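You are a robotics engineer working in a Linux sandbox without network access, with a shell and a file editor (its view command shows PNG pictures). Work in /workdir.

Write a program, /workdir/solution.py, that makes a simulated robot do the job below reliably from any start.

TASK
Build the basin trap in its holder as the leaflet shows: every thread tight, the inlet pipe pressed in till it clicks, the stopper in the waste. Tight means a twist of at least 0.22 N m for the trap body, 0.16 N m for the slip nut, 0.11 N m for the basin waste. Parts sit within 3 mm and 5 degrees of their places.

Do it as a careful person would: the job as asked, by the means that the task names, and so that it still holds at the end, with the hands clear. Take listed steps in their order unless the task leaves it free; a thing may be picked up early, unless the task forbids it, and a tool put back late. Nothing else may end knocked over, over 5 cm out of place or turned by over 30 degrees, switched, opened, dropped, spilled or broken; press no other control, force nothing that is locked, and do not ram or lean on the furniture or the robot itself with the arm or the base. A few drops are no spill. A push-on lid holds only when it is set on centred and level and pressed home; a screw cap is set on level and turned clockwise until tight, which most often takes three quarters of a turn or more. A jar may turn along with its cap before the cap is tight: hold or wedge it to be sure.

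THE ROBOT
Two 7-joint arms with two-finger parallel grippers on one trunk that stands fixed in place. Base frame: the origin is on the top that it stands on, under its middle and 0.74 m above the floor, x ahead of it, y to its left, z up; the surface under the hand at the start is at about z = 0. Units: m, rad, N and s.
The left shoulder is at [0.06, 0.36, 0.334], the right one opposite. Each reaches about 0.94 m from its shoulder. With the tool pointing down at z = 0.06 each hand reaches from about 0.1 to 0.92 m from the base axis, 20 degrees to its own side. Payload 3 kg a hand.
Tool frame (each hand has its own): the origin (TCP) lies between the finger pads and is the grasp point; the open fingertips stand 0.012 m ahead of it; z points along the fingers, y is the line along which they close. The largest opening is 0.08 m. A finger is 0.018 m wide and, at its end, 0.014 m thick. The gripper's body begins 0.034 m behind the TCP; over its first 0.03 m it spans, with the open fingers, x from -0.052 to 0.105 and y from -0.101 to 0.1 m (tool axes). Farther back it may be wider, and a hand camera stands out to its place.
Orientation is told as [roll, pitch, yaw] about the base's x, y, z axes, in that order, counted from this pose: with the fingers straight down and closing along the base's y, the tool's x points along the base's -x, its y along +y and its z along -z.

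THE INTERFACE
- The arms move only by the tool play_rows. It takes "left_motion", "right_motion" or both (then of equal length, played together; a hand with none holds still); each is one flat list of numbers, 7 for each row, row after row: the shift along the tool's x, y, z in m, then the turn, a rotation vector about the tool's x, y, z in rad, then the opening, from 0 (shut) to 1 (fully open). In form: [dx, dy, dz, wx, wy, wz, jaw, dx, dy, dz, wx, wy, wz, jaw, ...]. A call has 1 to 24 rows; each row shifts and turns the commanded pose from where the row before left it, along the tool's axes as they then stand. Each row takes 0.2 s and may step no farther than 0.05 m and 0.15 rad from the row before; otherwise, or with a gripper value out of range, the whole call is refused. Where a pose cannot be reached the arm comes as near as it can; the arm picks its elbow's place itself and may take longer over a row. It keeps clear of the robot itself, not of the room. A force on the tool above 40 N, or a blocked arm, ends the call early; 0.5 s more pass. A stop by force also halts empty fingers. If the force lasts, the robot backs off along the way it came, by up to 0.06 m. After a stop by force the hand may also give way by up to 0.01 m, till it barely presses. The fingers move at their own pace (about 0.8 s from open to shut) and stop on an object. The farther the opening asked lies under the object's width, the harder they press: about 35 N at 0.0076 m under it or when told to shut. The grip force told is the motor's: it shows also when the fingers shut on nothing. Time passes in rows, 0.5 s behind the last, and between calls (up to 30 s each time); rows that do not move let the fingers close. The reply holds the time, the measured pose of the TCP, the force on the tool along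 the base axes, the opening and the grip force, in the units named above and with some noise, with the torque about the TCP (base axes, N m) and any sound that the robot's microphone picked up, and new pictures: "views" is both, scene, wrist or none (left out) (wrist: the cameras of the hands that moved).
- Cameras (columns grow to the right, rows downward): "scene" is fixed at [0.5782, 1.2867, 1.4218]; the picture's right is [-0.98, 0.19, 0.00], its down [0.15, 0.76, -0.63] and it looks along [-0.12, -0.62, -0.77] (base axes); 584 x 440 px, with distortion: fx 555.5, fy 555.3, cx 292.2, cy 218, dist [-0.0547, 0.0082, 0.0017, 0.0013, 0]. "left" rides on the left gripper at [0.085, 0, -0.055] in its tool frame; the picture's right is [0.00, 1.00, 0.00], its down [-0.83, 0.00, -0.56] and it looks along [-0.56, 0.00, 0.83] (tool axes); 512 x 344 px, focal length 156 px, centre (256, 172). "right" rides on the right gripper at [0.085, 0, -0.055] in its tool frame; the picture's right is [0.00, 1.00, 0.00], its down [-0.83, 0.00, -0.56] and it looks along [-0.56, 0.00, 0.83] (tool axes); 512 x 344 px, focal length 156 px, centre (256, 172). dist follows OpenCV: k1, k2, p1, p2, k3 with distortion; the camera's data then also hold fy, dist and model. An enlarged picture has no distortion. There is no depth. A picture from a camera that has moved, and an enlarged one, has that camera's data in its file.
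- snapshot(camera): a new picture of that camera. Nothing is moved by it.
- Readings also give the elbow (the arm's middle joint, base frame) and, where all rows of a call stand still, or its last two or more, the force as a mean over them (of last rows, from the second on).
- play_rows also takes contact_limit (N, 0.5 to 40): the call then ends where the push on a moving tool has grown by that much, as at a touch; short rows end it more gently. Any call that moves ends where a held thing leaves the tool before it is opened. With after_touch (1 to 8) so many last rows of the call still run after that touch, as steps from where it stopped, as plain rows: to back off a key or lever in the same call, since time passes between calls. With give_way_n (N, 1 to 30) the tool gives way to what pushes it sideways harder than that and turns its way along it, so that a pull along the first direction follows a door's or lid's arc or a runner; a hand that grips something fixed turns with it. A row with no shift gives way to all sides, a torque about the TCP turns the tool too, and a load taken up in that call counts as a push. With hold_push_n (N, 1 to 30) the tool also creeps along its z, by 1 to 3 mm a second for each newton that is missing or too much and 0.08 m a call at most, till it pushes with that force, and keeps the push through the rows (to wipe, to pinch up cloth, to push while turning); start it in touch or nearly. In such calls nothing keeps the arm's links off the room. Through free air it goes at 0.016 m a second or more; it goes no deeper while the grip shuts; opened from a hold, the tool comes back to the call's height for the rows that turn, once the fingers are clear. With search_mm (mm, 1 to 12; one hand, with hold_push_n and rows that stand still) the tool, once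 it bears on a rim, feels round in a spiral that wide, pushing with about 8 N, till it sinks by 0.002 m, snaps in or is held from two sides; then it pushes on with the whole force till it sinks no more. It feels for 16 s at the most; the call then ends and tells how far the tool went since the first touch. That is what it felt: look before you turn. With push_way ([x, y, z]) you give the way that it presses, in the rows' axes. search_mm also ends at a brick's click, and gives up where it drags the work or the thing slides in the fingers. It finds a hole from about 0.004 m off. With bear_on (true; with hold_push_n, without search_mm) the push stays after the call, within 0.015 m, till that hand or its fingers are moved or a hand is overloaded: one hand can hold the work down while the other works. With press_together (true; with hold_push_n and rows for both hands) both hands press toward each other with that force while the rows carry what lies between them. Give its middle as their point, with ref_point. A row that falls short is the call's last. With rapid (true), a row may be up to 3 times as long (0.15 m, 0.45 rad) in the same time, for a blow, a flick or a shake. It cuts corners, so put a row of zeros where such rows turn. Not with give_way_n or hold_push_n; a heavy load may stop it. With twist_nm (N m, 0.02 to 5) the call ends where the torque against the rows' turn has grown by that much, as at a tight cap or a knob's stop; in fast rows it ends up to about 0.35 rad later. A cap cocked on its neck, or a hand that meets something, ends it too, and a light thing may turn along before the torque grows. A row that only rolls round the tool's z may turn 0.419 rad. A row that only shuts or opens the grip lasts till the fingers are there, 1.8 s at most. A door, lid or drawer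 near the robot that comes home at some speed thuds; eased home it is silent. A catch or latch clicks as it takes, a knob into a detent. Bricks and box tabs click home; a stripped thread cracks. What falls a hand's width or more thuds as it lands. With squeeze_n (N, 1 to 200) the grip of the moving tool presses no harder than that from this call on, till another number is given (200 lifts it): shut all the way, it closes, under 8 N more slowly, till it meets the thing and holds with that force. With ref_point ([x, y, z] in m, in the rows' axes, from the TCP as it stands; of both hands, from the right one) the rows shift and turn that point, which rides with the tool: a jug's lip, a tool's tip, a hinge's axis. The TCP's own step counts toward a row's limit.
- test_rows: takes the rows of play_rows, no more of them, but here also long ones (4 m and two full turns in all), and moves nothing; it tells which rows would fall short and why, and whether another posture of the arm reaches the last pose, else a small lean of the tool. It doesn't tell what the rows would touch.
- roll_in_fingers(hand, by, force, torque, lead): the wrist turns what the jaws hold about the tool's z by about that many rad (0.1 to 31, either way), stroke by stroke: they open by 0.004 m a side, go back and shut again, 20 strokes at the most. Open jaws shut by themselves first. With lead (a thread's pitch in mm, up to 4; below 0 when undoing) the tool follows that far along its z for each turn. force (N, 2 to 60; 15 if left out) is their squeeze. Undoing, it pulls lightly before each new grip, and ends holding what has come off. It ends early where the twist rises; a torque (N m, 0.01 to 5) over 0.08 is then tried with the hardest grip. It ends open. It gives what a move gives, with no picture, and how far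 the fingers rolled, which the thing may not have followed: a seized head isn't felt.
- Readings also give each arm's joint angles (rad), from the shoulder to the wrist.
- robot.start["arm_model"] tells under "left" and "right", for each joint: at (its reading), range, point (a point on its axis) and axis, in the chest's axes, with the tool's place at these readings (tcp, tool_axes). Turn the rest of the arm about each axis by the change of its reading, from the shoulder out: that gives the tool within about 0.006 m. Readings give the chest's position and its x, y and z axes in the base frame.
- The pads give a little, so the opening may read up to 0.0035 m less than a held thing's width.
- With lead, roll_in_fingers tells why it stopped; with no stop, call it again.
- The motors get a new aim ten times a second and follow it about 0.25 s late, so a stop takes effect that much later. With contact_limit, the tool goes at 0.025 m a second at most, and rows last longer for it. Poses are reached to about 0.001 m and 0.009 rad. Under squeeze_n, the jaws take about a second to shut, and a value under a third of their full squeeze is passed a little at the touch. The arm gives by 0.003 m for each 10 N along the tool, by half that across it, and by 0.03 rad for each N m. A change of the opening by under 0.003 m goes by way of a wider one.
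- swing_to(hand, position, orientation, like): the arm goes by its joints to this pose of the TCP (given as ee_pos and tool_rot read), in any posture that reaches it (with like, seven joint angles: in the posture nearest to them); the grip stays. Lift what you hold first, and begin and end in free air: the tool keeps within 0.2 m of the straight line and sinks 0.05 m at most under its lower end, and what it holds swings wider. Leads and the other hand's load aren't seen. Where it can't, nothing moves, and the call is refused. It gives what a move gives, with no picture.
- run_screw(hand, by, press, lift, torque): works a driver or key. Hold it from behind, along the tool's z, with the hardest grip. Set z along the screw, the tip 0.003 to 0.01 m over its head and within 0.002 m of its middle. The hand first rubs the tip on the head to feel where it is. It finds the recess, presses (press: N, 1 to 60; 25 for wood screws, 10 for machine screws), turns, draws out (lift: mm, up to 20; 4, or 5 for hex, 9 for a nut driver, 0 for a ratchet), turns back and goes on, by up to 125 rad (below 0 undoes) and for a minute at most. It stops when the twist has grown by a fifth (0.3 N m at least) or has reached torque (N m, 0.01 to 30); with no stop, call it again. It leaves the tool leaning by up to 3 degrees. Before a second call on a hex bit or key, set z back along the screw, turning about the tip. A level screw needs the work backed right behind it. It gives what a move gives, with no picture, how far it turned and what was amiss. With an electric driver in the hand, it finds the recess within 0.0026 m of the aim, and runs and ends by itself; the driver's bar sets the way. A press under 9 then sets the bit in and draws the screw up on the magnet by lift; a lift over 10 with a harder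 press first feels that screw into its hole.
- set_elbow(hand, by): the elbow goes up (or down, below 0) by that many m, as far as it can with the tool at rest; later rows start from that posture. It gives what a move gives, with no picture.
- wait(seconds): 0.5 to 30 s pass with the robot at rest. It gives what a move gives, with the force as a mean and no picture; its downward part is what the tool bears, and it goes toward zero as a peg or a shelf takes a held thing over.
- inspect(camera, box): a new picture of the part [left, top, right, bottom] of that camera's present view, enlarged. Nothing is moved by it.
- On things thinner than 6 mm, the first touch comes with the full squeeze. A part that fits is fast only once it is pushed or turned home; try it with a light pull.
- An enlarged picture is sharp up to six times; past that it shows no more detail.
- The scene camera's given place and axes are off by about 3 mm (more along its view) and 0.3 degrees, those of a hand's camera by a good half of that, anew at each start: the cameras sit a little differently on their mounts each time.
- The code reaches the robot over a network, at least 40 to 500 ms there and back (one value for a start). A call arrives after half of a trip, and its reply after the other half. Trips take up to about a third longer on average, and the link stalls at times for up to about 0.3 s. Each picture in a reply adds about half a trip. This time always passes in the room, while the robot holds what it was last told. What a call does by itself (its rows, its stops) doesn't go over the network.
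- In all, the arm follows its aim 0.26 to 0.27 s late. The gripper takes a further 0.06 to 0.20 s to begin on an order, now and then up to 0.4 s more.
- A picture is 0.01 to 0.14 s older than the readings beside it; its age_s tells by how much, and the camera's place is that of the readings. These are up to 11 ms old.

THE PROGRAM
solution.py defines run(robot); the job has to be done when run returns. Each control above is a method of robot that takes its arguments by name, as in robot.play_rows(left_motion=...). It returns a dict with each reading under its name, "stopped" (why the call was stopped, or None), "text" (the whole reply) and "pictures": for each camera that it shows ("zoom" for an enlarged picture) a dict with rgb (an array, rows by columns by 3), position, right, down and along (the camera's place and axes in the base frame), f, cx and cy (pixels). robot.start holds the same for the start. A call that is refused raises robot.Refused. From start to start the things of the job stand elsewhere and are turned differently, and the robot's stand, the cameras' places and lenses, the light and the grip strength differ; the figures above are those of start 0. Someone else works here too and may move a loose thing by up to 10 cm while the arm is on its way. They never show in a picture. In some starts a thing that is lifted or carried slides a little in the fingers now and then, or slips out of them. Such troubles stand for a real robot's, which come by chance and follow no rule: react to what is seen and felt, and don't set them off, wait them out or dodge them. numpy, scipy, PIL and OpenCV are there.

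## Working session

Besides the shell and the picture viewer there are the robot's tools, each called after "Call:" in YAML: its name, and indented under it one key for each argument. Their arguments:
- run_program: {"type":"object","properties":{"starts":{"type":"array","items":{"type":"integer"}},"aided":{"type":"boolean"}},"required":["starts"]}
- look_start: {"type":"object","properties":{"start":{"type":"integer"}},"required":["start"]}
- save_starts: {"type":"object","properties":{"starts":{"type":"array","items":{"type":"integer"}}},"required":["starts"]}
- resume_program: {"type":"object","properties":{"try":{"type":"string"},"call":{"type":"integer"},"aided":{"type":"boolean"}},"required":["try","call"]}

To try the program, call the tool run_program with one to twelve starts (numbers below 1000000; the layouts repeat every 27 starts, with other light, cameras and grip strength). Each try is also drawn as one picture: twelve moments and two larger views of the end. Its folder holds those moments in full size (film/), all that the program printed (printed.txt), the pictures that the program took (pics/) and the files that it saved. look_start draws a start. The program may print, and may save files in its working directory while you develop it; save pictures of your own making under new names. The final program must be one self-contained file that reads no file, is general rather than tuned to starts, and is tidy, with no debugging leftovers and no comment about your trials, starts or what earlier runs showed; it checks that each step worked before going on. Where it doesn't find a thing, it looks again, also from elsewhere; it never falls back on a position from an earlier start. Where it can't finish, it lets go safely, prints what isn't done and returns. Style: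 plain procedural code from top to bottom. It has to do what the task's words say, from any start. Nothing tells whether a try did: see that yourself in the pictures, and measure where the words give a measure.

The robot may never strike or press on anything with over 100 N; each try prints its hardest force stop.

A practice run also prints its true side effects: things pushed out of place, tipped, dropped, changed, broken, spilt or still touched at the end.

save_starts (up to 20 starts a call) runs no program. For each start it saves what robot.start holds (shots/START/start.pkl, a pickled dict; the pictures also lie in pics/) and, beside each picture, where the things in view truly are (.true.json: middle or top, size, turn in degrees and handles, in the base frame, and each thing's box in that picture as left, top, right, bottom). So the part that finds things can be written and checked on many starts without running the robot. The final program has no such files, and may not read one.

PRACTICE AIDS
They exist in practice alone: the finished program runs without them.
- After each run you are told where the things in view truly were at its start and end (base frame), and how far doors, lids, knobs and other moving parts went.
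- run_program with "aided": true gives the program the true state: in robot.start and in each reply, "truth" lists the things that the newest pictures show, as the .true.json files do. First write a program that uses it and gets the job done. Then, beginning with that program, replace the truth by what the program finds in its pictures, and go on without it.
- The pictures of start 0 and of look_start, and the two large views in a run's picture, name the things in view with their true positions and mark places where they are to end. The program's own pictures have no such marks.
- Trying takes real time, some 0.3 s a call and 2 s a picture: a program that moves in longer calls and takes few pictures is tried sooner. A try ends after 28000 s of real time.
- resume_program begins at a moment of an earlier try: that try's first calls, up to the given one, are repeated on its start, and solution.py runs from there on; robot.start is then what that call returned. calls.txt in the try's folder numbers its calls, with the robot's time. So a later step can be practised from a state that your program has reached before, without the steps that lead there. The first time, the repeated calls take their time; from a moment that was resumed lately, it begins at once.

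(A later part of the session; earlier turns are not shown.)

```bash
cd /workdir && cat harness.py mock.py
```

```text
# ======== dev harness
import pickle, time, os, traceback, json
np.set_printoptions(suppress=True, precision=4, linewidth=220)
H = dict(n=0, log=open('log.txt', 'w'), truth={}, views=[], pics=0)
def log(*a):
    H['log'].write(' '.join(str(x) for x in a) + '\n'); H['log'].flush()
_call = call
def call(control, **k):
    t0 = time.process_time()
    try:
        r = _call(control, **k)
    except S['robot'].Refused as e:
        log(H['n'], control, 'REFUSED', e, k); raise
    H['n'] += 1
    hand = k.get('hand') or k.get('camera') or ('left' if 'left_motion' in k else 'right' if 'right_motion' in k else S['hand'])
    brief = {a: (round(v, 3) if isinstance(v, float) else v) for a, v in k.items() if a not in ('left_motion', 'right_motion', 'position', 'orientation', 'like', 'hand', 'camera', 'push_way')}
    m = k.get(hand + '_motion')
    extra = ''
    if m: m = np.reshape(m, (-1, 7)); extra = 'x%d d=%s w=%.2f jaw=%.3f' % (len(m), np.round(m[:, :3].sum(0) * 1000, 1), m[:, 5].sum(), m[-1, 6] * .08)
    if r.get('pictures'): H['pics'] += len(r['pictures']); extra += ' pic#%d' % H['pics']
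    if 'left_ee_pos' in r:
        extra += ' -> %s op=%.4f F=%s' % (np.array(r[hand + '_ee_pos']), r[hand + '_opening'], r[hand + '_ft_force'])
    log(H['n'], 't=%.1f' % r.get('time', -1), control, hand[0], brief or '', extra, ('STOP ' + r['stopped']) if r.get('stopped') else '', ('HEARD %s' % r['heard']) if r.get('heard') else '', ('rolled %s' % r['fingers rolled']) if 'fingers rolled' in r else '')
    if 'search_mm' in k or control == 'roll_in_fingers': log('   TEXT', ' | '.join(l for l in r['text'].split('\n') if not l.startswith(('left_', 'right_', 'chest', 'time')))[:400])
    for o in truth_items(r): H['truth'][o['name']] = o
    return r
def truth_items(r):
    t = r.get('truth') or []
    if isinstance(t, dict): t = t.get('things') or [o for v in t.values() for o in (v['things'] if isinstance(v, dict) else v)]
    return [o for o in t if isinstance(o, dict) and 'name' in o]
def true_foot(name):
    o = H['truth'].get(name)
    if not o or 'centre' not in o: return None
    return np.array([*o['centre'][:2], o['foot_top_z'][0]]) - (name == 'trap body') * 0.0135 * heading(np.radians(o['yaw']))
def versus(name, foot):
    t = true_foot(name)
    return '' if t is None else 'err_mm=%s' % np.round((foot - t) * 1000, 1)
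def traced(fname, after):
    f = globals()[fname]
    def g(*a, **k):
        r = f(*a, **k); after(r, *a, **k); return r
    globals()[fname] = g
def after_fit(r, views, name, foot, axes, spread, *a):
    if len(spread) > 2: log('   fit', name, 'q=%.2f' % r[3], 'foot', r[0], 'moved', np.round((r[0] - foot) * 1000, 1), 'tilt=%.3f' % np.hypot(*r[1][:2, 2]), versus(name, r[0]), np.round(r[2] * 1000, 1) if name == 'holder' else '')
traced('fit', after_fit)
traced('best_turn', lambda r, v, name, *a: log('   turn', name, 'q=%.2f' % r, 'yaw=%.1f' % np.degrees(bearing(S['things'][name]['axes'][:, 0])), 'true', H['truth'].get(name, {}).get('yaw')))
traced('ring_high_side', lambda r, *a: log('   ring', r))
traced('measure_on_trap', lambda r, *a: log('   on_trap', a[1], r))
traced('plan_grasp', lambda p, name: log('   grasp', name, p['hand'], 'cost=%.2f' % p['cost'], 'angles', tool_angles(p['axes']), 'q', np.round(p['track'][0], 2)))
traced('find_parts', lambda r, c, names: [log('   found', n, S['things'][n]['foot'], versus(n, S['things'][n]['foot'])) if n in S['things'] else log('   NOT found', n, true_foot(n)) for n in names])
traced('find_furniture', lambda r, c: log('   furniture', r, S['holder'], S['board'], S['table'], S['balance']))
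def keep_view(r, hand, points):
    H['views'].append((H['n'], dict(r, rgb=r['rgb'].astype(np.uint8), readings={k: v for k, v in r['readings'].items() if k not in ('pictures', 'text')}), dump()))
traced('close_up', keep_view)
def dump():
    import copy
    return copy.deepcopy({k: v for k, v in S.items() if k not in ('robot', 'now', 'lens', 'arm')})
def save(tag):
    pickle.dump(dict(dump(), lens=S['lens'], arm=S['arm'], n=H['n']), open('state_%d_%s.pkl' % (H['n'], tag.replace(' ', '_')), 'wb'))
for _f in ('build_in', 'put_on', 'secure', 'tighten_waste'):
    def wrap_f(fname=_f, f=globals()[_f]):
        def g(*a):
            log('==', fname, *a); save(fname + '_' + (a[-1] if a else '')); return f(*a)
        globals()[fname] = g
    wrap_f()
_print = print
def print(*a):
    log('PRINT', *a)
    if a[0] != 'Done:': _print('[%d]' % H['n'], *a)
_run = run
def run(robot):
    try:
        path = open('/workdir/tmp/resume.txt').read().strip()
        if not path:
            for o in truth_items(robot.start): H['truth'][o['name']] = o
            _run(robot)
        else:
            S.clear(); S.update(pickle.load(open('/workdir/' + path, 'rb'))); H['n'] = S.pop('n'); S.update(robot=robot, now=robot.start)
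            if 'left_ee_pos' not in robot.start: call('wait', seconds=0.5)
            if 'tighten_waste' in path: tighten_waste(); look_at_trap(S['hand'], 'basin waste')
            names = list(STEPS); tag = path.rsplit('/', 1)[1][:-4]
            first = max([i for i, n in enumerate(names) if tag.endswith(n.replace(' ', '_'))] or [10])
            for n in names[first:]: build_in(n); print('Done:', n)
            rise_to(S['hand'], pose(S['hand'])[0][2] + 0.06)
    except Exception:
        log(traceback.format_exc()); _print(traceback.format_exc()[-600:])
    pickle.dump(dict(views=H['views'], arm=S['arm'], lens=S['lens']), open('views.pkl', 'wb'))
    _print('calls', H['n'], 'time', S['now']['time'])
import sys,pickle,json,time,traceback
np.set_printoptions(suppress=True,precision=3,linewidth=200)
def truth_of(n):
    d={}
    for c in ('scene','left','right'):
        for o in json.load(open(f'/workdir/shots/{n}/pics/000_{c}.true.json'))['things']: d[o['name']]=o
    return d
HOLD=json.load(open('/workdir/tmp/holders_all.json'))
class Mock:
    class Refused(Exception): pass
    def __init__(s,n):
        s.start=pickle.load(open(f'/workdir/shots/{n}/start.pkl','rb')); s.r={k:v for k,v in s.start.items() if k not in('pictures','arm_model')}; s.t=0; s.rolled=0; s.name=None; s.notes=[]
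    def setq(s,h,q):
        p,R=forward(h,q)[:2]; s.r[h+'_joint angles']=list(q); s.r[h+'_ee_pos']=list(p[0]); s.r[h+'_tool_rot']=list(tool_angles(R[0]))
    def reply(s,**k): return {**s.r,'stopped':None,'time':s.t,'heard':'snap','text':'',**k}
    def wait(s,seconds): s.t+=seconds; return s.reply()
    def swing_to(s,hand,position,orientation,like):
        s.t+=0.8+np.abs(np.array(like)-s.r[hand+'_joint angles'])[:6].max()*2.7; s.setq(hand,np.array(like)); return s.reply()
    def roll_in_fingers(s,hand,by,**k):
        s.t+=by*3.5; s.rolled+=by; s.r[hand+'_opening']=0.07
        return s.reply(**{'fingers rolled':by},stopped='torque asked' if s.rolled>12 and s.name!='basin waste' else None)
    def play_rows(s,left_motion=None,right_motion=None,**k):
        for h,m in (('left',left_motion),('right',right_motion)):
            if m is None: continue
            m=np.reshape(m,(-1,7)); assert len(m)<=24; q=np.array(s.r[h+'_joint angles']); p,R=(a[0] for a in forward(h,q)[:2]); s.t+=0.6+0.2*len(m)
            if 'hold_push_n' in k and S['held'] and S['held'] not in SEALS and np.linalg.norm(p[:2]-S['holder'][:2])<.03: p=p+UP*(STEPS[s.name]['rest']-held_pose(h)['foot'][2])
            for r in m:
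                assert np.linalg.norm(r[:3])<=.05 and np.linalg.norm(r[3:6])<=.15,r
                p=p+R@r[:3]; R=R@turned(r[3:6]); q,ok=inverse(h,p,R,q,margin=0.01); q=q[0]
                if not ok[0]: s.notes.append(f'{s.name}: short {h}')
                g=clearance(h,q,s.r[h+'_opening'],(),S['built']+[s.name,'holder','board']+['outlet']*(s.name=='trap body'))[0] if S['table'] is not None else 1
                if g<(-0.002 if s.name!='basin waste' else -0.025): s.notes.append(f'{s.name}: gap {h} {g:.3f}')
            s.setq(h,q); s.r[h+'_opening']=m[-1,6]*.08 if m[-1,6] else (.0315 if abs(R[2,2])<.2 else STEPS[s.name]['width'])
        return s.reply(stopped='torque grew' if 'twist_nm' in k else None)
def survey():
    call('play_rows', **{hand + '_motion': [0, 0, (pose(hand)[0][2] - 0.44) / 6, 0, 0, 0, 1] * 6 for hand in HANDS})
    for hand,(place,yaw) in SURVEY_POSES.items(): glide(hand,np.array(place),tool_axes(yaw),stride=.045)
    T=truth_of(N); S['holder']=np.array(HOLD[str(N)]); b=T.get('seal board') or dict(centre=(np.array(T['cup seal']['centre'])*.48+np.array(T['waste washer']['centre'])*.52),yaw=np.degrees(bearing(np.array(T['waste washer']['centre'])-T['cup seal']['centre']))); S['board']=np.array([*b['centre'][:2],np.radians(b['yaw'])]); L=T['trap leaflet']
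    c=np.array([*L['centre'][:2],0]); ex=heading(np.radians(L['yaw'])); ey=np.cross(UP,ex); nn=unit(-ey*0.265+UP*0.125)
    S['solids']['leaflet']=np.array([[*ex,ex@c+.21],[*-ex,-ex@c+.21],[*ey,ey@c+.1],[*UP,.265],[*nn,nn@(c-ey*.0965)]])
    sides=heading(S['holder'][2]-np.pi/2+np.arange(4)*np.pi/2); S['table']=np.column_stack([sides,sides[:,:2]@S['holder'][:2]+[.49,.65,.41,.6]]); S['solids']['wall']=-S['table'][:1]
    S['things']={k:dict(foot=np.array([*t['centre'][:2],t['foot_top_z'][0]])-(k=='trap body')*0.0135*heading(np.radians(t['yaw'])),axes=turned(UP*np.radians(t['yaw']))) for k,t in T.items() if k in PARTS}
    for k in STEPS:
        if k not in S['things']: S['things'][k]=dict(foot=np.array([.3,.6-.1*len(S['things'])%3*.1,0]),axes=np.eye(3)); M.notes.append('no truth '+k)
def close_up(*a): return None
def fit(views,name,foot,axes,*a): return foot,axes,np.zeros(6),.8
def seek(views,name,foot,*a): return foot,.8
def seen_lines(*a): return np.zeros((99,3)),None
def best_turn(*a): return .8
def ring_high_side(*a): return None
def measure_on_trap(hand,name): t=S['things'][name]; t['foot']=np.append(t['foot'][:2],STEPS[name]['seat']); t['axes']=turned(UP*bearing(S['table'][3])); return 0
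_b=build_in; _g=plan_grasp; _s=plan_steadying
def build_in(name): M.name=name; M.rolled=0; _b(name)
def plan_grasp(name):
    p=_g(name); M.line+=f" {p['hand'][0]}{p['cost']:.1f}"+('L%d'%round(10*np.arccos(-p['axes'][2,2])) if p['axes'][2,2]>-.99 else ''); return p
def plan_steadying():
    p=_s(); M.line+=f" [{p['side']['hand'][0]}{p['side']['index']*15} {p['cost']:.1f}]"; return p
_t=travel
def travel(hand,goal):
    try: _t(hand,goal)
    except Trouble as e:
        if DEBUG:
            st=joints(hand); _p('FAIL',hand,'start',st,'goal',goal,'tcp',forward(hand,st)[0],forward(hand,goal)[0]); way=np.linspace(st,goal,15); _p(clearance(hand,way,.08,S['load'][hand]),clearance(hand,way,.08,S['load'][hand],alone=True),forward(hand,way)[0][:,2]); _p('other',joints(other_hand(hand)),pose(other_hand(hand))[0]); sys.exit()
        raise
import os; DEBUG=os.environ.get('D')
_p=print
def print(*a):
    if a[0]!='Done:': M.notes.append(M.name+' '+' '.join(map(str,a)) if M.name else str(a))
for N in map(int,sys.argv[1:]):
    M=Mock(N); M.line=''; t0=time.time()
    try: run(M)
    except Exception: traceback.print_exc()
    _p(N,f't={M.t:.0f} cpu={time.time()-t0:.0f}',M.line,list(dict.fromkeys(M.notes))[:5],flush=True)
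```

```bash
cd /workdir && ls runs | tail -8 && grep -n -B6 -A8 "no room" runs/037_start7/log.txt | cut -c1-330 | head -50; grep -h "on_trap" runs/03[3-7]*/log.txt | awk '{v=$NF; $NF=""; printf "%s %.4f\n",$0,v}' | sort | awk '{k=$2" "$3; a[k]=a[k]" "$NF} END{for(k in a) print k, a[k]}'
```

```text
034_start17
034_start6
035_start6
036_start6
037_start15
037_start17
037_start6
037_start7
470-   fit inlet pipe q=0.76 foot [0.3471 0.1487 0.1346] moved [-0.   0.2 -0. ] tilt=0.018 err_mm=[1.1 0.7 0.6] 
471-340 t=621.2 play_rows r {'contact_limit': 6} x1 d=[-0.1  0.7 13.3] w=0.00 jaw=0.000 -> [0.3466 0.148  0.2276] op=0.0565 F=[0.6, -0.6, -2.0]   
472-341 t=622.1 play_rows r {'contact_limit': 6} x1 d=[ 0.2 -0.5  7.3] w=-0.00 jaw=0.000 -> [0.3467 0.1483 0.2203] op=0.0565 F=[-0.4, 0.1, -1.8]   
473-342 t=622.9 play_rows r {'contact_limit': 5} x1 d=[0.  0.  2.8] w=0.00 jaw=0.000 -> [0.3468 0.1483 0.2176] op=0.0565 F=[0.8, -0.8, -2.3]   
474-343 t=624.6 play_rows r {'hold_push_n': 4} x6 d=[0. 0. 0.] w=0.00 jaw=0.000 -> [0.3468 0.1492 0.2148] op=0.0565 F=[-0.8, -0.9, 2.5]   
475-== secure right basin waste
476:344 t=663.4 roll_in_fingers r {'by': 8.592, 'force': 25, 'torque': 0.16, 'lead': 2.4}  -> [0.3469 0.148  0.2121] op=0.0562 F=[-0.5, 0.4, 0.0] STOP the arm has no room for the strokes  rolled 4.416
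477:   TEXT fingers rolled: 4.416 | strokes: 8 | stopped: the arm has no room for the strokes
478-345 t=664.9 play_rows r  x1 d=[ 1.2 -0.2  0. ] w=0.00 jaw=0.056 -> [0.3469 0.148  0.2121] op=0.0563 F=[-0.5, -0.1, 0.6]   
479-346 t=666.2 play_rows r  x2 d=[0. 0. 0.] w=0.00 jaw=0.080 -> [0.3469 0.1481 0.212 ] op=0.0798 F=[0.4, 0.2, -0.8]   
480-347 t=667.2 play_rows r  x2 d=[  0.1  -0.1 -44.1] w=0.00 jaw=0.080 -> [0.3469 0.1481 0.212 ] op=0.0798 F=[0.1, 0.6, 0.0]   
481-348 t=-1.0 inspect r {'box': [161, 146, 346, 270]}  pic#53   
482-   fit basin waste q=0.79 foot [0.3464 0.1486 0.1774] moved [ 0.1 -0.1 -0.1] tilt=0.002 err_mm=[-0.6 -0.4  0.4] 
483-   on_trap basin waste 0.004494425285524268
484-349 t=671.8 swing_to r   -> [0.3503 0.1501 0.2657] op=0.0798 F=[-0.4, -0.3, -0.3]   
485-350 t=673.9 swing_to r   -> [0.2579 0.1288 0.3026] op=0.0798 F=[0.2, -0.5, -0.7]   
--
494-357 t=682.4 play_rows r {'contact_limit': 6} x1 d=[-1.2 -0.6 12.8] w=-0.00 jaw=0.080 -> [0.3457 0.1507 0.2193] op=0.0798 F=[0.8, -0.2, 0.9]   
495-358 t=683.3 play_rows r {'contact_limit': 6} x1 d=[0.9 0.6 6.6] w=-0.00 jaw=0.080 -> [0.3456 0.1492 0.213 ] op=0.0798 F=[-0.2, 0.9, -0.6]   
496-359 t=719.2 roll_in_fingers r {'by': -7.416, 'force': 25, 'torque': 1.0, 'lead': -2.4}  -> [0.3441 0.1487 0.216 ] op=0.0724 F=[1.0, 0.2, 0.7]   rolled -7.418
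497-   TEXT fingers rolled: -7.418 | strokes: 4
498-360 t=721.2 play_rows r {'squeeze_n': 30} x2 d=[0. 0. 0.] w=0.00 jaw=0.000 -> [0.3441 0.1486 0.216 ] op=0.0577 F=[-0.6, -0.1, 0.1]   
499-361 t=722.1 play_rows r {'contact_limit': 2} x4 d=[-0.   0.1 -8. ] w=0.00 jaw=0.000 -> [0.3441 0.1485 0.216 ] op=0.0577 F=[0.5, 0.7, -0.5] STOP stopped in row 2 (right hand): the force on the tool changed by as much as was asked; the commanded pose now lies on the row's line, as far along as the tool got  
500:PRINT Trying again: the basin waste does not run down its thread (the arm has no room for the strokes)
501-362 t=723.1 play_rows r  x2 d=[ -0.1   0.7 -41. ] w=0.00 jaw=0.000 -> [0.3439 0.149  0.2574] op=0.0577 F=[0.4, 0.3, -2.8]   
502-== secure right basin waste
503-363 t=725.3 swing_to r   -> [0.3078 0.16   0.2944] op=0.0577 F=[1.4, -0.7, -3.7]   
504-364 t=726.8 swing_to r   -> [0.3441 0.1485 0.257 ] op=0.0577 F=[0.4, 0.8, -3.5]   
505-365 t=727.9 wait r {'seconds': 0.5}  -> [0.344  0.1485 0.2568] op=0.0577 F=[1.0, 0.2, -3.6]   
506-366 t=729.0 play_rows r  x2 d=[0. 0. 0.] w=0.00 jaw=0.080 -> [0.3442 0.1486 0.2568] op=0.0802 F=[-0.2, 0.4, 0.5]   
507-367 t=729.8 play_rows r  x1 d=[-0.   0.  -0.2] w=0.00 jaw=0.080 -> [0.3442 0.1485 0.2567] op=0.0802 F=[0.9, -0.7, 0.0]   
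508-368 t=-1.0 inspect r {'box': [183, 125, 326, 221]}  pic#55   
dip pipe  -0.0001 -0.0003 -0.0003 -0.0004 -0.0007 -0.0007 -0.0009 0.0004
basin waste  -0.0003 -0.0004 -0.0005 -0.0005 -0.0006 -0.0006 -0.0007 -0.0010 -0.0011 -0.0011 -0.0014 -0.0014 -0.0015 -0.0017 -0.0035 0.0002 0.0004 0.0014 0.0015 0.0019 0.0019 0.0032 0.0036 0.0037 0.0045 0.0049 0.0050
trap body  -0.0000 -0.0017 0.0005 0.0006 0.0009 0.0010 0.0014 0.0017
waste stopper  -0.0004 -0.0013 -0.0016 0.0001 0.0001 0.0006
trap cup  -0.0001 -0.0001 0.0000 0.0001 0.0001 0.0002 0.0003 0.0004 0.0008
slip nut  0.0003 0.0005 0.0006 0.0006 0.0009 0.0011 0.0013 0.0014
inlet pipe  -0.0000 -0.0000 -0.0000 -0.0002 0.0001 0.0002 0.0004
hair catcher  -0.0002 -0.0003 -0.0004 -0.0005 -0.0005 -0.0006 -0.0008 -0.0009
```

```bash
cd /workdir && grep -h "roll_in_fingers" runs/03[3-7]*/log.txt | cut -c1-250 | head -40; cat vw.py
```

```text
171 t=306.1 roll_in_fingers r {'by': 7.283, 'force': 25, 'torque': 0.31, 'lead': 2.4}  -> [ 0.3411 -0.0494  0.1321] op=0.0603 F=[0.7, 0.2, -0.1]   rolled 7.278
173 t=345.9 roll_in_fingers r {'by': 7.283, 'force': 25, 'torque': 0.31, 'lead': 2.4}  -> [ 0.3414 -0.0504  0.1318] op=0.0590 F=[-0.3, -0.2, 0.0] STOP the twist at the wrist rose to the torque asked for  rolled 5.358
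261 t=522.2 roll_in_fingers r {'by': 9.247, 'force': 25, 'torque': 0.23, 'lead': 2.4}  -> [ 0.3397 -0.0506  0.1379] op=0.0741 F=[0.0, 0.1, 0.2]   rolled 9.25
263 t=562.6 roll_in_fingers r {'by': 9.247, 'force': 25, 'torque': 0.23, 'lead': 2.4}  -> [ 0.3405 -0.0495  0.1344] op=0.0740 F=[0.0, -0.2, 0.2] STOP the twist at the wrist rose to the torque asked for  rolled 6.074
346 t=713.1 roll_in_fingers l {'by': 7.938, 'force': 25, 'torque': 0.16, 'lead': 2.4}  -> [ 0.3402 -0.0499  0.2168] op=0.0713 F=[-0.5, -0.4, 1.0]   rolled 7.941
348 t=744.7 roll_in_fingers l {'by': 7.938, 'force': 25, 'torque': 0.16, 'lead': 2.4}  -> [ 0.3393 -0.0501  0.2159] op=0.0712 F=[-0.1, 0.6, -0.8]   rolled 7.941
469 t=976.5 roll_in_fingers r {'by': 7.938, 'force': 25, 'torque': 0.16, 'lead': 2.4}  -> [ 0.3407 -0.0501  0.2142] op=0.0714 F=[-0.3, -0.4, 0.0]   rolled 7.941
471 t=1008.5 roll_in_fingers r {'by': 7.938, 'force': 25, 'torque': 0.16, 'lead': 2.4}  -> [ 0.3398 -0.0507  0.2142] op=0.0709 F=[-0.7, 0.0, 0.2]   rolled 7.941
593 t=1201.6 roll_in_fingers r {'by': 7.938, 'force': 25, 'torque': 0.16, 'lead': 2.4}  -> [ 0.3382 -0.0488  0.2129] op=0.0727 F=[0.3, 0.5, -0.8]   rolled 7.941
595 t=1233.5 roll_in_fingers r {'by': 7.938, 'force': 25, 'torque': 0.16, 'lead': 2.4}  -> [ 0.3384 -0.05    0.2133] op=0.0727 F=[-0.3, 0.0, -0.3]   rolled 7.941
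714 t=1426.4 roll_in_fingers r {'by': 7.938, 'force': 25, 'torque': 0.16, 'lead': 2.4}  -> [ 0.3408 -0.048   0.2117] op=0.0714 F=[0.2, 0.7, 0.0]   rolled 7.941
716 t=1457.9 roll_in_fingers r {'by': 7.938, 'force': 25, 'torque': 0.16, 'lead': 2.4}  -> [ 0.3397 -0.0502  0.212 ] op=0.0711 F=[-0.9, -0.7, -0.2]   rolled 7.941
836 t=1655.6 roll_in_fingers r {'by': 7.938, 'force': 25, 'torque': 0.16, 'lead': 2.4}  -> [ 0.3391 -0.0495  0.2124] op=0.0726 F=[0.4, 0.1, -0.5]   rolled 7.941
838 t=1687.5 roll_in_fingers r {'by': 7.938, 'force': 25, 'torque': 0.16, 'lead': 2.4}  -> [ 0.3403 -0.0501  0.212 ] op=0.0725 F=[0.8, 1.0, 0.7]   rolled 7.941
958 t=1883.0 roll_in_fingers r {'by': 7.938, 'force': 25, 'torque': 0.16, 'lead': 2.4}  -> [ 0.3382 -0.0487  0.2122] op=0.0725 F=[-0.3, -0.4, -1.1]   rolled 7.941
960 t=1914.9 roll_in_fingers r {'by': 7.938, 'force': 25, 'torque': 0.16, 'lead': 2.4}  -> [ 0.3383 -0.0489  0.2128] op=0.0726 F=[-0.1, -0.5, 0.3]   rolled 7.941
163 t=312.0 roll_in_fingers l {'by': 7.283, 'force': 25, 'torque': 0.31, 'lead': 2.4}  -> [0.3454 0.1501 0.1323] op=0.0594 F=[0.6, -0.5, -0.3]   rolled 7.278
165 t=341.8 roll_in_fingers l {'by': 7.283, 'force': 25, 'torque': 0.31, 'lead': 2.4}  -> [0.3469 0.1489 0.1297] op=0.0585 F=[0.3, -0.2, -0.9] STOP the twist at the wrist rose to the torque asked for  rolled 5.096
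248 t=516.3 roll_in_fingers r {'by': 9.247, 'force': 25, 'torque': 0.23, 'lead': 2.4}  -> [0.3466 0.1498 0.1358] op=0.0736 F=[-0.7, -0.4, 0.2]   rolled 9.25
250 t=558.0 roll_in_fingers r {'by': 9.247, 'force': 25, 'torque': 0.23, 'lead': 2.4}  -> [0.3465 0.1483 0.1343] op=0.0727 F=[0.1, -0.1, -0.3] STOP the twist at the wrist rose to the torque asked for  rolled 6.475
374 t=805.4 roll_in_fingers l {'by': 8.592, 'force': 25, 'torque': 0.16, 'lead': 2.4}  -> [0.3462 0.1492 0.2119] op=0.0726 F=[-0.1, 0.7, 0.2]   rolled 8.587
376 t=847.4 roll_in_fingers l {'by': 8.592, 'force': 25, 'torque': 0.16, 'lead': 2.4}  -> [0.3467 0.1487 0.2103] op=0.0726 F=[0.6, 0.7, 0.1]   rolled 8.587
159 t=280.3 roll_in_fingers r {'by': 7.283, 'force': 25, 'torque': 0.31, 'lead': 2.4}  -> [0.2757 0.0771 0.1311] op=0.0585 F=[0.8, 1.1, 0.6]   rolled 7.278
161 t=309.0 roll_in_fingers r {'by': 7.283, 'force': 25, 'torque': 0.31, 'lead': 2.4}  -> [0.2753 0.0781 0.1286] op=0.0591 F=[0.1, 0.6, 0.6] STOP the twist at the wrist rose to the torque asked for  rolled 4.747
250 t=480.1 roll_in_fingers r {'by': 9.247, 'force': 25, 'torque': 0.23, 'lead': 2.4}  -> [0.2752 0.0783 0.1356] op=0.0740 F=[0.4, 0.1, -0.1]   rolled 9.25
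252 t=517.4 roll_in_fingers r {'by': 9.247, 'force': 25, 'torque': 0.23, 'lead': 2.4}  -> [0.2768 0.0781 0.1328] op=0.0742 F=[-0.1, 0.3, -0.3] STOP the twist at the wrist rose to the torque asked for  rolled 5.969
331 t=661.8 roll_in_fingers r {'by': 8.592, 'force': 25, 'torque': 0.16, 'lead': 2.4}  -> [0.2768 0.0756 0.2125] op=0.0725 F=[0.8, 0.4, -0.4]   rolled 8.587
333 t=701.6 roll_in_fingers r {'by': 8.592, 'force': 25, 'torque': 0.16, 'lead': 2.4}  -> [0.2765 0.0753 0.2102] op=0.0724 F=[0.2, 0.8, 0.3]   rolled 8.587
185 t=342.1 roll_in_fingers l {'by': 7.283, 'force': 25, 'torque': 0.31, 'lead': 2.4}  -> [0.2762 0.0768 0.1328] op=0.0585 F=[-0.8, 0.7, 0.6]   rolled 7.278
187 t=371.5 roll_in_fingers l {'by': 7.283, 'force': 25, 'torque': 0.31, 'lead': 2.4}  -> [0.2763 0.0773 0.1319] op=0.0590 F=[0.8, -0.3, 0.4] STOP the twist at the wrist rose to the torque asked for  rolled 4.555
287 t=560.7 roll_in_fingers r {'by': 9.247, 'force': 25, 'torque': 0.23, 'lead': 2.4}  -> [0.2757 0.0776 0.136 ] op=0.0735 F=[-0.8, -0.2, -0.4]   rolled 9.25
289 t=600.2 roll_in_fingers r {'by': 9.247, 'force': 25, 'torque': 0.23, 'lead': 2.4}  -> [0.2761 0.078  0.133 ] op=0.0741 F=[-0.2, -0.1, -0.6] STOP the twist at the wrist rose to the torque asked for  rolled 6.562
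160 t=279.4 roll_in_fingers l {'by': 7.283, 'force': 25, 'torque': 0.31, 'lead': 2.4}  -> [0.3394 0.0504 0.1324] op=0.0603 F=[0.6, 0.6, -0.3]   rolled 7.278
162 t=308.8 roll_in_fingers l {'by': 7.283, 'force': 25, 'torque': 0.31, 'lead': 2.4}  -> [0.3402 0.0501 0.1314] op=0.0605 F=[-0.1, -0.6, 0.5] STOP the twist at the wrist rose to the torque asked for  rolled 5.096
238 t=447.9 roll_in_fingers r {'by': 9.247, 'force': 25, 'torque': 0.23, 'lead': 2.4}  -> [0.3403 0.0502 0.1381] op=0.0743 F=[0.3, 0.0, -0.4]   rolled 9.25
240 t=489.7 roll_in_fingers r {'by': 9.247, 'force': 25, 'torque': 0.23, 'lead': 2.4}  -> [0.3401 0.05   0.1345] op=0.0749 F=[0.6, -0.4, -0.1] STOP the twist at the wrist rose to the torque asked for  rolled 6.615
351 t=685.7 roll_in_fingers l {'by': 8.592, 'force': 25, 'torque': 0.16, 'lead': 2.4}  -> [0.3409 0.0507 0.2119] op=0.0709 F=[0.7, -0.3, 0.5]   rolled 8.587
353 t=726.7 roll_in_fingers l {'by': 8.592, 'force': 25, 'torque': 0.16, 'lead': 2.4}  -> [0.3399 0.0504 0.2105] op=0.0709 F=[0.1, 0.1, -0.4]   rolled 8.587
201 t=388.2 roll_in_fingers l {'by': 7.283, 'force': 25, 'torque': 0.31, 'lead': 2.4}  -> [0.2781 0.0775 0.1314] op=0.0585 F=[0.2, -0.8, 0.7]   rolled 7.278
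203 t=417.9 roll_in_fingers l {'by': 7.283, 'force': 25, 'torque': 0.31, 'lead': 2.4}  -> [0.2756 0.0776 0.1285] op=0.0585 F=[-0.7, 0.1, 0.2] STOP the twist at the wrist rose to the torque asked for  rolled 5.253
# usage: vw.py run out call[,call..] ; draws the close-ups with the model lines as known after the fit
import sys,pickle,glob
exec(''.join(open(f).read() for f in sorted(glob.glob('/workdir/src/*.py'))))
np.set_printoptions(suppress=True,precision=4,linewidth=200)
def load(run):
    D=pickle.load(open(glob.glob(f'/workdir/runs/{run}*/views.pkl')[0],'rb')); return D
def select(D,n):
    for k,v,st in D['views']:
        if k==n:
            S.clear(); S.update(pickle.loads(pickle.dumps(st))); S['arm']=D['arm']; S['lens']=D['lens']; S['now']=v['readings']
            return dict(v,rgb=v['rgb'].astype(np.float32))
def draw(v,items,scale=1.25):
    im=cv2.resize(np.clip(v['rgb']*1.2,0,255).astype(np.uint8),None,fx=scale,fy=scale,interpolation=cv2.INTER_CUBIC)
    for (name,foot,axes),col in zip(items,[(255,255,0),(255,0,255),(0,255,255),(0,255,0)]):
        local,_=seen_lines(v,name,foot,axes)
        for p in (project(v,foot+local@axes.T)+.5)*scale-.5: cv2.circle(im,tuple(np.int32(np.round(p))),0,col,1)
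    return im
def sheet(ims,out,cols=2):
    h=max(i.shape[0] for i in ims); w=max(i.shape[1] for i in ims); ims=[np.pad(i,((0,h-i.shape[0]),(0,w-i.shape[1]),(0,0))) for i in ims]
    while len(ims)%cols: ims.append(0*ims[0])
    cv2.imwrite(out,np.vstack([np.hstack(ims[i:i+cols]) for i in range(0,len(ims),cols)])[...,::-1])
def state(path):
    S.clear(); S.update(pickle.load(open(glob.glob('/workdir/runs/'+path)[0],'rb')))
def gaps(hand,q,opening,load=()):
    m,r=robot_balls(hand,q,opening,load); m=m[0]; o=other_hand(hand); tm,tr=robot_balls(o,joints(o),.08); out=[]
    for tag,a,ar,off,b,br in (('stand',m[9:],r[9:],9,STAND_BALLS[:,:3],STAND_BALLS[:,3]),('self',m[19:],r[19:],19,m[:9],r[:9]),('other',m,r,0,tm[0],tr)):
        d=np.linalg.norm(a[:,None]-b[None],axis=-1)-ar[:,None]-br; i,j=np.unravel_index(d.argmin(),d.shape); out.append(f'{tag} {d.min():.3f} ball{i+off}{a[i].round(3)} vs{j}{b[j].round(3)}')
    return ' | '.join(out)
if __name__=='__main__':
    D=load(sys.argv[1])
    if len(sys.argv)==2: print([k for k,_,_ in D['views']]); sys.exit()
    ims=[]
    for n in map(int,sys.argv[2].split(',')):
        v=select(D,n); im=draw(v,[],float(sys.argv[4]) if len(sys.argv)>4 else 1.0); cv2.putText(im,str(n),(4,16),0,.5,(255,255,0),1); ims.append(im)
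    sheet(ims,'/workdir/tmp/a.png',int(sys.argv[3]) if len(sys.argv)>3 else 3)
```

```bash
cd /workdir && grep -n -B5 -A3 "PRINT Trying" runs/037_start17/log.txt | cut -c1-300
```

```text
190-== put_on left trap body
191-137 t=-1.0 inspect l {'box': [140, 120, 368, 273]}  pic#28   
192-   fit trap body q=0.83 foot [0.5642 0.2901 0.0571] moved [-0.2 -0.3 -0.8] tilt=0.004 err_mm=[-0.6 -0.3 -0.9] 
193-   turn trap body q=0.65 yaw=-161.0 true -161.0
194-138 t=217.2 swing_to l   -> [0.5163 0.2151 0.1633] op=0.0000 F=[0.3, 0.4, 1.0] STOP stopped (left hand): the held thing left the tool; the commanded pose is now the measured one HEARD thud 
195:PRINT Trying again: the left arm was stopped: stopped (left hand): the held thing left the tool; the commanded pose is now the measured one
196-139 t=218.8 play_rows l  x2 d=[0. 0. 0.] w=0.00 jaw=0.064 -> [0.5163 0.2151 0.1633] op=0.0637 F=[0.3, 0.2, 0.4]   
197-140 t=220.8 swing_to l   -> [0.5179 0.2166 0.3301] op=0.0637 F=[0.5, 0.1, 0.1]   
198-141 t=222.0 wait l {'seconds': 0.5}  -> [0.5181 0.2165 0.3298] op=0.0637 F=[0.5, 0.1, 0.9]   
--
212-150 t=239.2 play_rows l {'contact_limit': 6} x1 d=[-1.2  0.4 27.8] w=0.00 jaw=0.064 -> [0.5131 0.2145 0.0963] op=0.0637 F=[0.3, -0.4, -0.4]   
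213-151 t=240.4 play_rows l {'contact_limit': 6} x1 d=[-0.4  0.2 13.3] w=0.00 jaw=0.064 -> [0.5129 0.2142 0.0832] op=0.0637 F=[0.5, 0.2, -0.6]   
214-152 t=241.2 play_rows l {'contact_limit': 6} x1 d=[-0.1  0.2  7.2] w=0.00 jaw=0.064 -> [0.5131 0.2135 0.0764] op=0.0637 F=[-0.8, -0.7, 0.4]   
215-153 t=243.2 play_rows l {'squeeze_n': 30} x2 d=[0. 0. 0.] w=0.00 jaw=0.000 -> [0.5133 0.2136 0.0763] op=0.0382 F=[-0.2, -0.4, -0.7]   
216-154 t=245.1 play_rows l  x2 d=[  0.3  -0.2 -57.5] w=0.00 jaw=0.000 -> [0.5127 0.2133 0.1338] op=0.0001 F=[-0.2, 0.4, -0.2] STOP stopped in row 2 (left hand): the held thing left the tool; the commanded pose is now the measured one  
217:PRINT Trying again: the trap body slipped from the fingers
218-155 t=246.7 play_rows l  x2 d=[0. 0. 0.] w=0.00 jaw=0.064 -> [0.5127 0.2133 0.1338] op=0.0639 F=[-0.4, -0.2, -0.4]   
219-156 t=248.5 swing_to l   -> [0.5131 0.2139 0.3298] op=0.0639 F=[0.5, 0.5, -0.2]   
220-157 t=249.6 wait l {'seconds': 0.5}  -> [0.5131 0.214  0.33  ] op=0.0639 F=[1.4, 0.1, -0.2]   
--
261-   TEXT left joints allow a turn about the tool's z of: [4.363, -1.571] | the left tool went since the first touch: [0.0035, -0.0025, -0.0021]
262-184 t=305.1 play_rows l {'hold_push_n': 4} x6 d=[0. 0. 0.] w=0.00 jaw=0.000 -> [0.2787 0.0765 0.1387] op=0.0383 F=[-2.4, -0.8, 4.2]   
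263-185 t=322.1 play_rows l {'hold_push_n': 8, 'search_mm': 3} x6 d=[0. 0. 0.] w=0.00 jaw=0.000 -> [0.276  0.0773 0.1375] op=0.0383 F=[1.2, -1.1, 7.7]   
264-   TEXT left joints allow a turn about the tool's z of: [4.363, -1.571] | the left tool went since the first touch: [-0.0028, 0.0007, -0.0012]
265-186 t=323.9 play_rows l {'hold_push_n': 4} x6 d=[0. 0. 0.] w=0.00 jaw=0.000 -> [0.2763 0.0773 0.1377] op=0.0383 F=[0.0, -2.7, 2.6]   
266:PRINT Trying again: the trap body does not go in
267-187 t=324.9 play_rows l  x2 d=[ -0.2  -0.1 -44.2] w=0.00 jaw=0.000 -> [0.2746 0.0785 0.1802] op=0.0383 F=[-0.3, 0.9, -0.6]   
268-== put_on left trap body
269-188 t=-1.0 inspect l {'box': [140, 120, 367, 273]}  pic#38   
--
608-450 t=893.1 play_rows r {'contact_limit': 6} x1 d=[10.5 -0.4 25.5] w=-0.00 jaw=0.080 -> [0.0068 0.1179 0.058 ] op=0.0798 F=[1.0, -0.5, -0.6]   
609-451 t=894.3 play_rows r {'contact_limit': 6} x1 d=[ 4.  -0.4 12.2] w=0.00 jaw=0.080 -> [0.0034 0.1154 0.0455] op=0.0798 F=[0.7, -0.5, -0.8]   
610-452 t=895.1 play_rows r {'contact_limit': 6} x1 d=[2.4 0.3 6.3] w=0.00 jaw=0.080 -> [0.0021 0.1147 0.0389] op=0.0798 F=[-0.4, -1.1, -0.6]   
611-453 t=896.6 play_rows r {'squeeze_n': 30} x2 d=[0. 0. 0.] w=0.00 jaw=0.000 -> [0.0024 0.1144 0.0387] op=0.0569 F=[0.5, 0.1, -1.0]   
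612-454 t=897.7 play_rows r  x2 d=[-20.4   0.2 -54.4] w=0.00 jaw=0.000 -> [0.0132 0.1236 0.0958] op=0.0468 F=[-1.1, -0.2, -1.1]   
613:PRINT Trying again: the basin waste slipped from the fingers
614-455 t=899.1 play_rows r  x2 d=[0. 0. 0.] w=0.00 jaw=0.080 -> [0.0132 0.1236 0.0951] op=0.0799 F=[0.0, 0.0, 1.0]   
615-456 t=902.5 swing_to r   -> [0.0796 0.0924 0.2015] op=0.0799 F=[0.3, 1.1, 1.0]   
616-457 t=903.8 swing_to r   -> [0.1355 0.0313 0.2832] op=0.0799 F=[0.2, 0.6, -0.5]   
--
718-551 t=1091.1 swing_to l   -> [0.437  0.2447 0.497 ] op=0.0799 F=[-0.1, 1.2, -0.8]   
719-552 t=1092.8 swing_to l   -> [0.4888 0.4606 0.4549] op=0.0799 F=[-0.3, -0.7, -0.1]   
720-553 t=1094.6 swing_to l   -> [0.4076 0.693  0.404 ] op=0.0799 F=[-0.1, -1.4, -0.9]   
721-554 t=1097.1 swing_to l   -> [0.1999 0.8584 0.3455] op=0.0799 F=[-0.1, -0.7, 0.2]   
722-555 t=1098.2 wait r {'seconds': 0.5}  -> [ 0.2982 -0.3839  0.5703] op=0.0798 F=[-0.7, 0.2, -0.1]   
723:PRINT Trying again: no free way for the right arm
724-   grasp basin waste right cost=5.44 angles [0.     0.     1.5708] q [-0.49 -0.88  2.32  1.97  0.98  0.75 -0.35]
725-556 t=1117.3 swing_to l   -> [0.0453 0.8768 0.3459] op=0.0799 F=[0.3, 0.3, -0.1]   
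726-557 t=1118.8 swing_to l   -> [-0.1069  0.8492  0.3459] op=0.0799 F=[0.2, -0.9, -0.4]   
727-558 t=1119.9 wait r {'seconds': 0.5}  -> [ 0.2982 -0.3839  0.5702] op=0.0798 F=[-0.4, 0.0, -0.9]   
728:PRINT Trying again: no free way for the right arm
729-   grasp basin waste left cost=7.92 angles [ 0.      0.6    -2.3562] q [ 2.36  0.16 -0.    2.87  0.    0.71  0.  ]
730-559 t=1149.9 swing_to l   -> [0.2096 0.8214 0.4026] op=0.0799 F=[-0.6, 0.2, 0.5]   
731-560 t=1151.7 swing_to l   -> [0.4254 0.6153 0.4548] op=0.0799 F=[0.1, -0.9, 0.2]   
```

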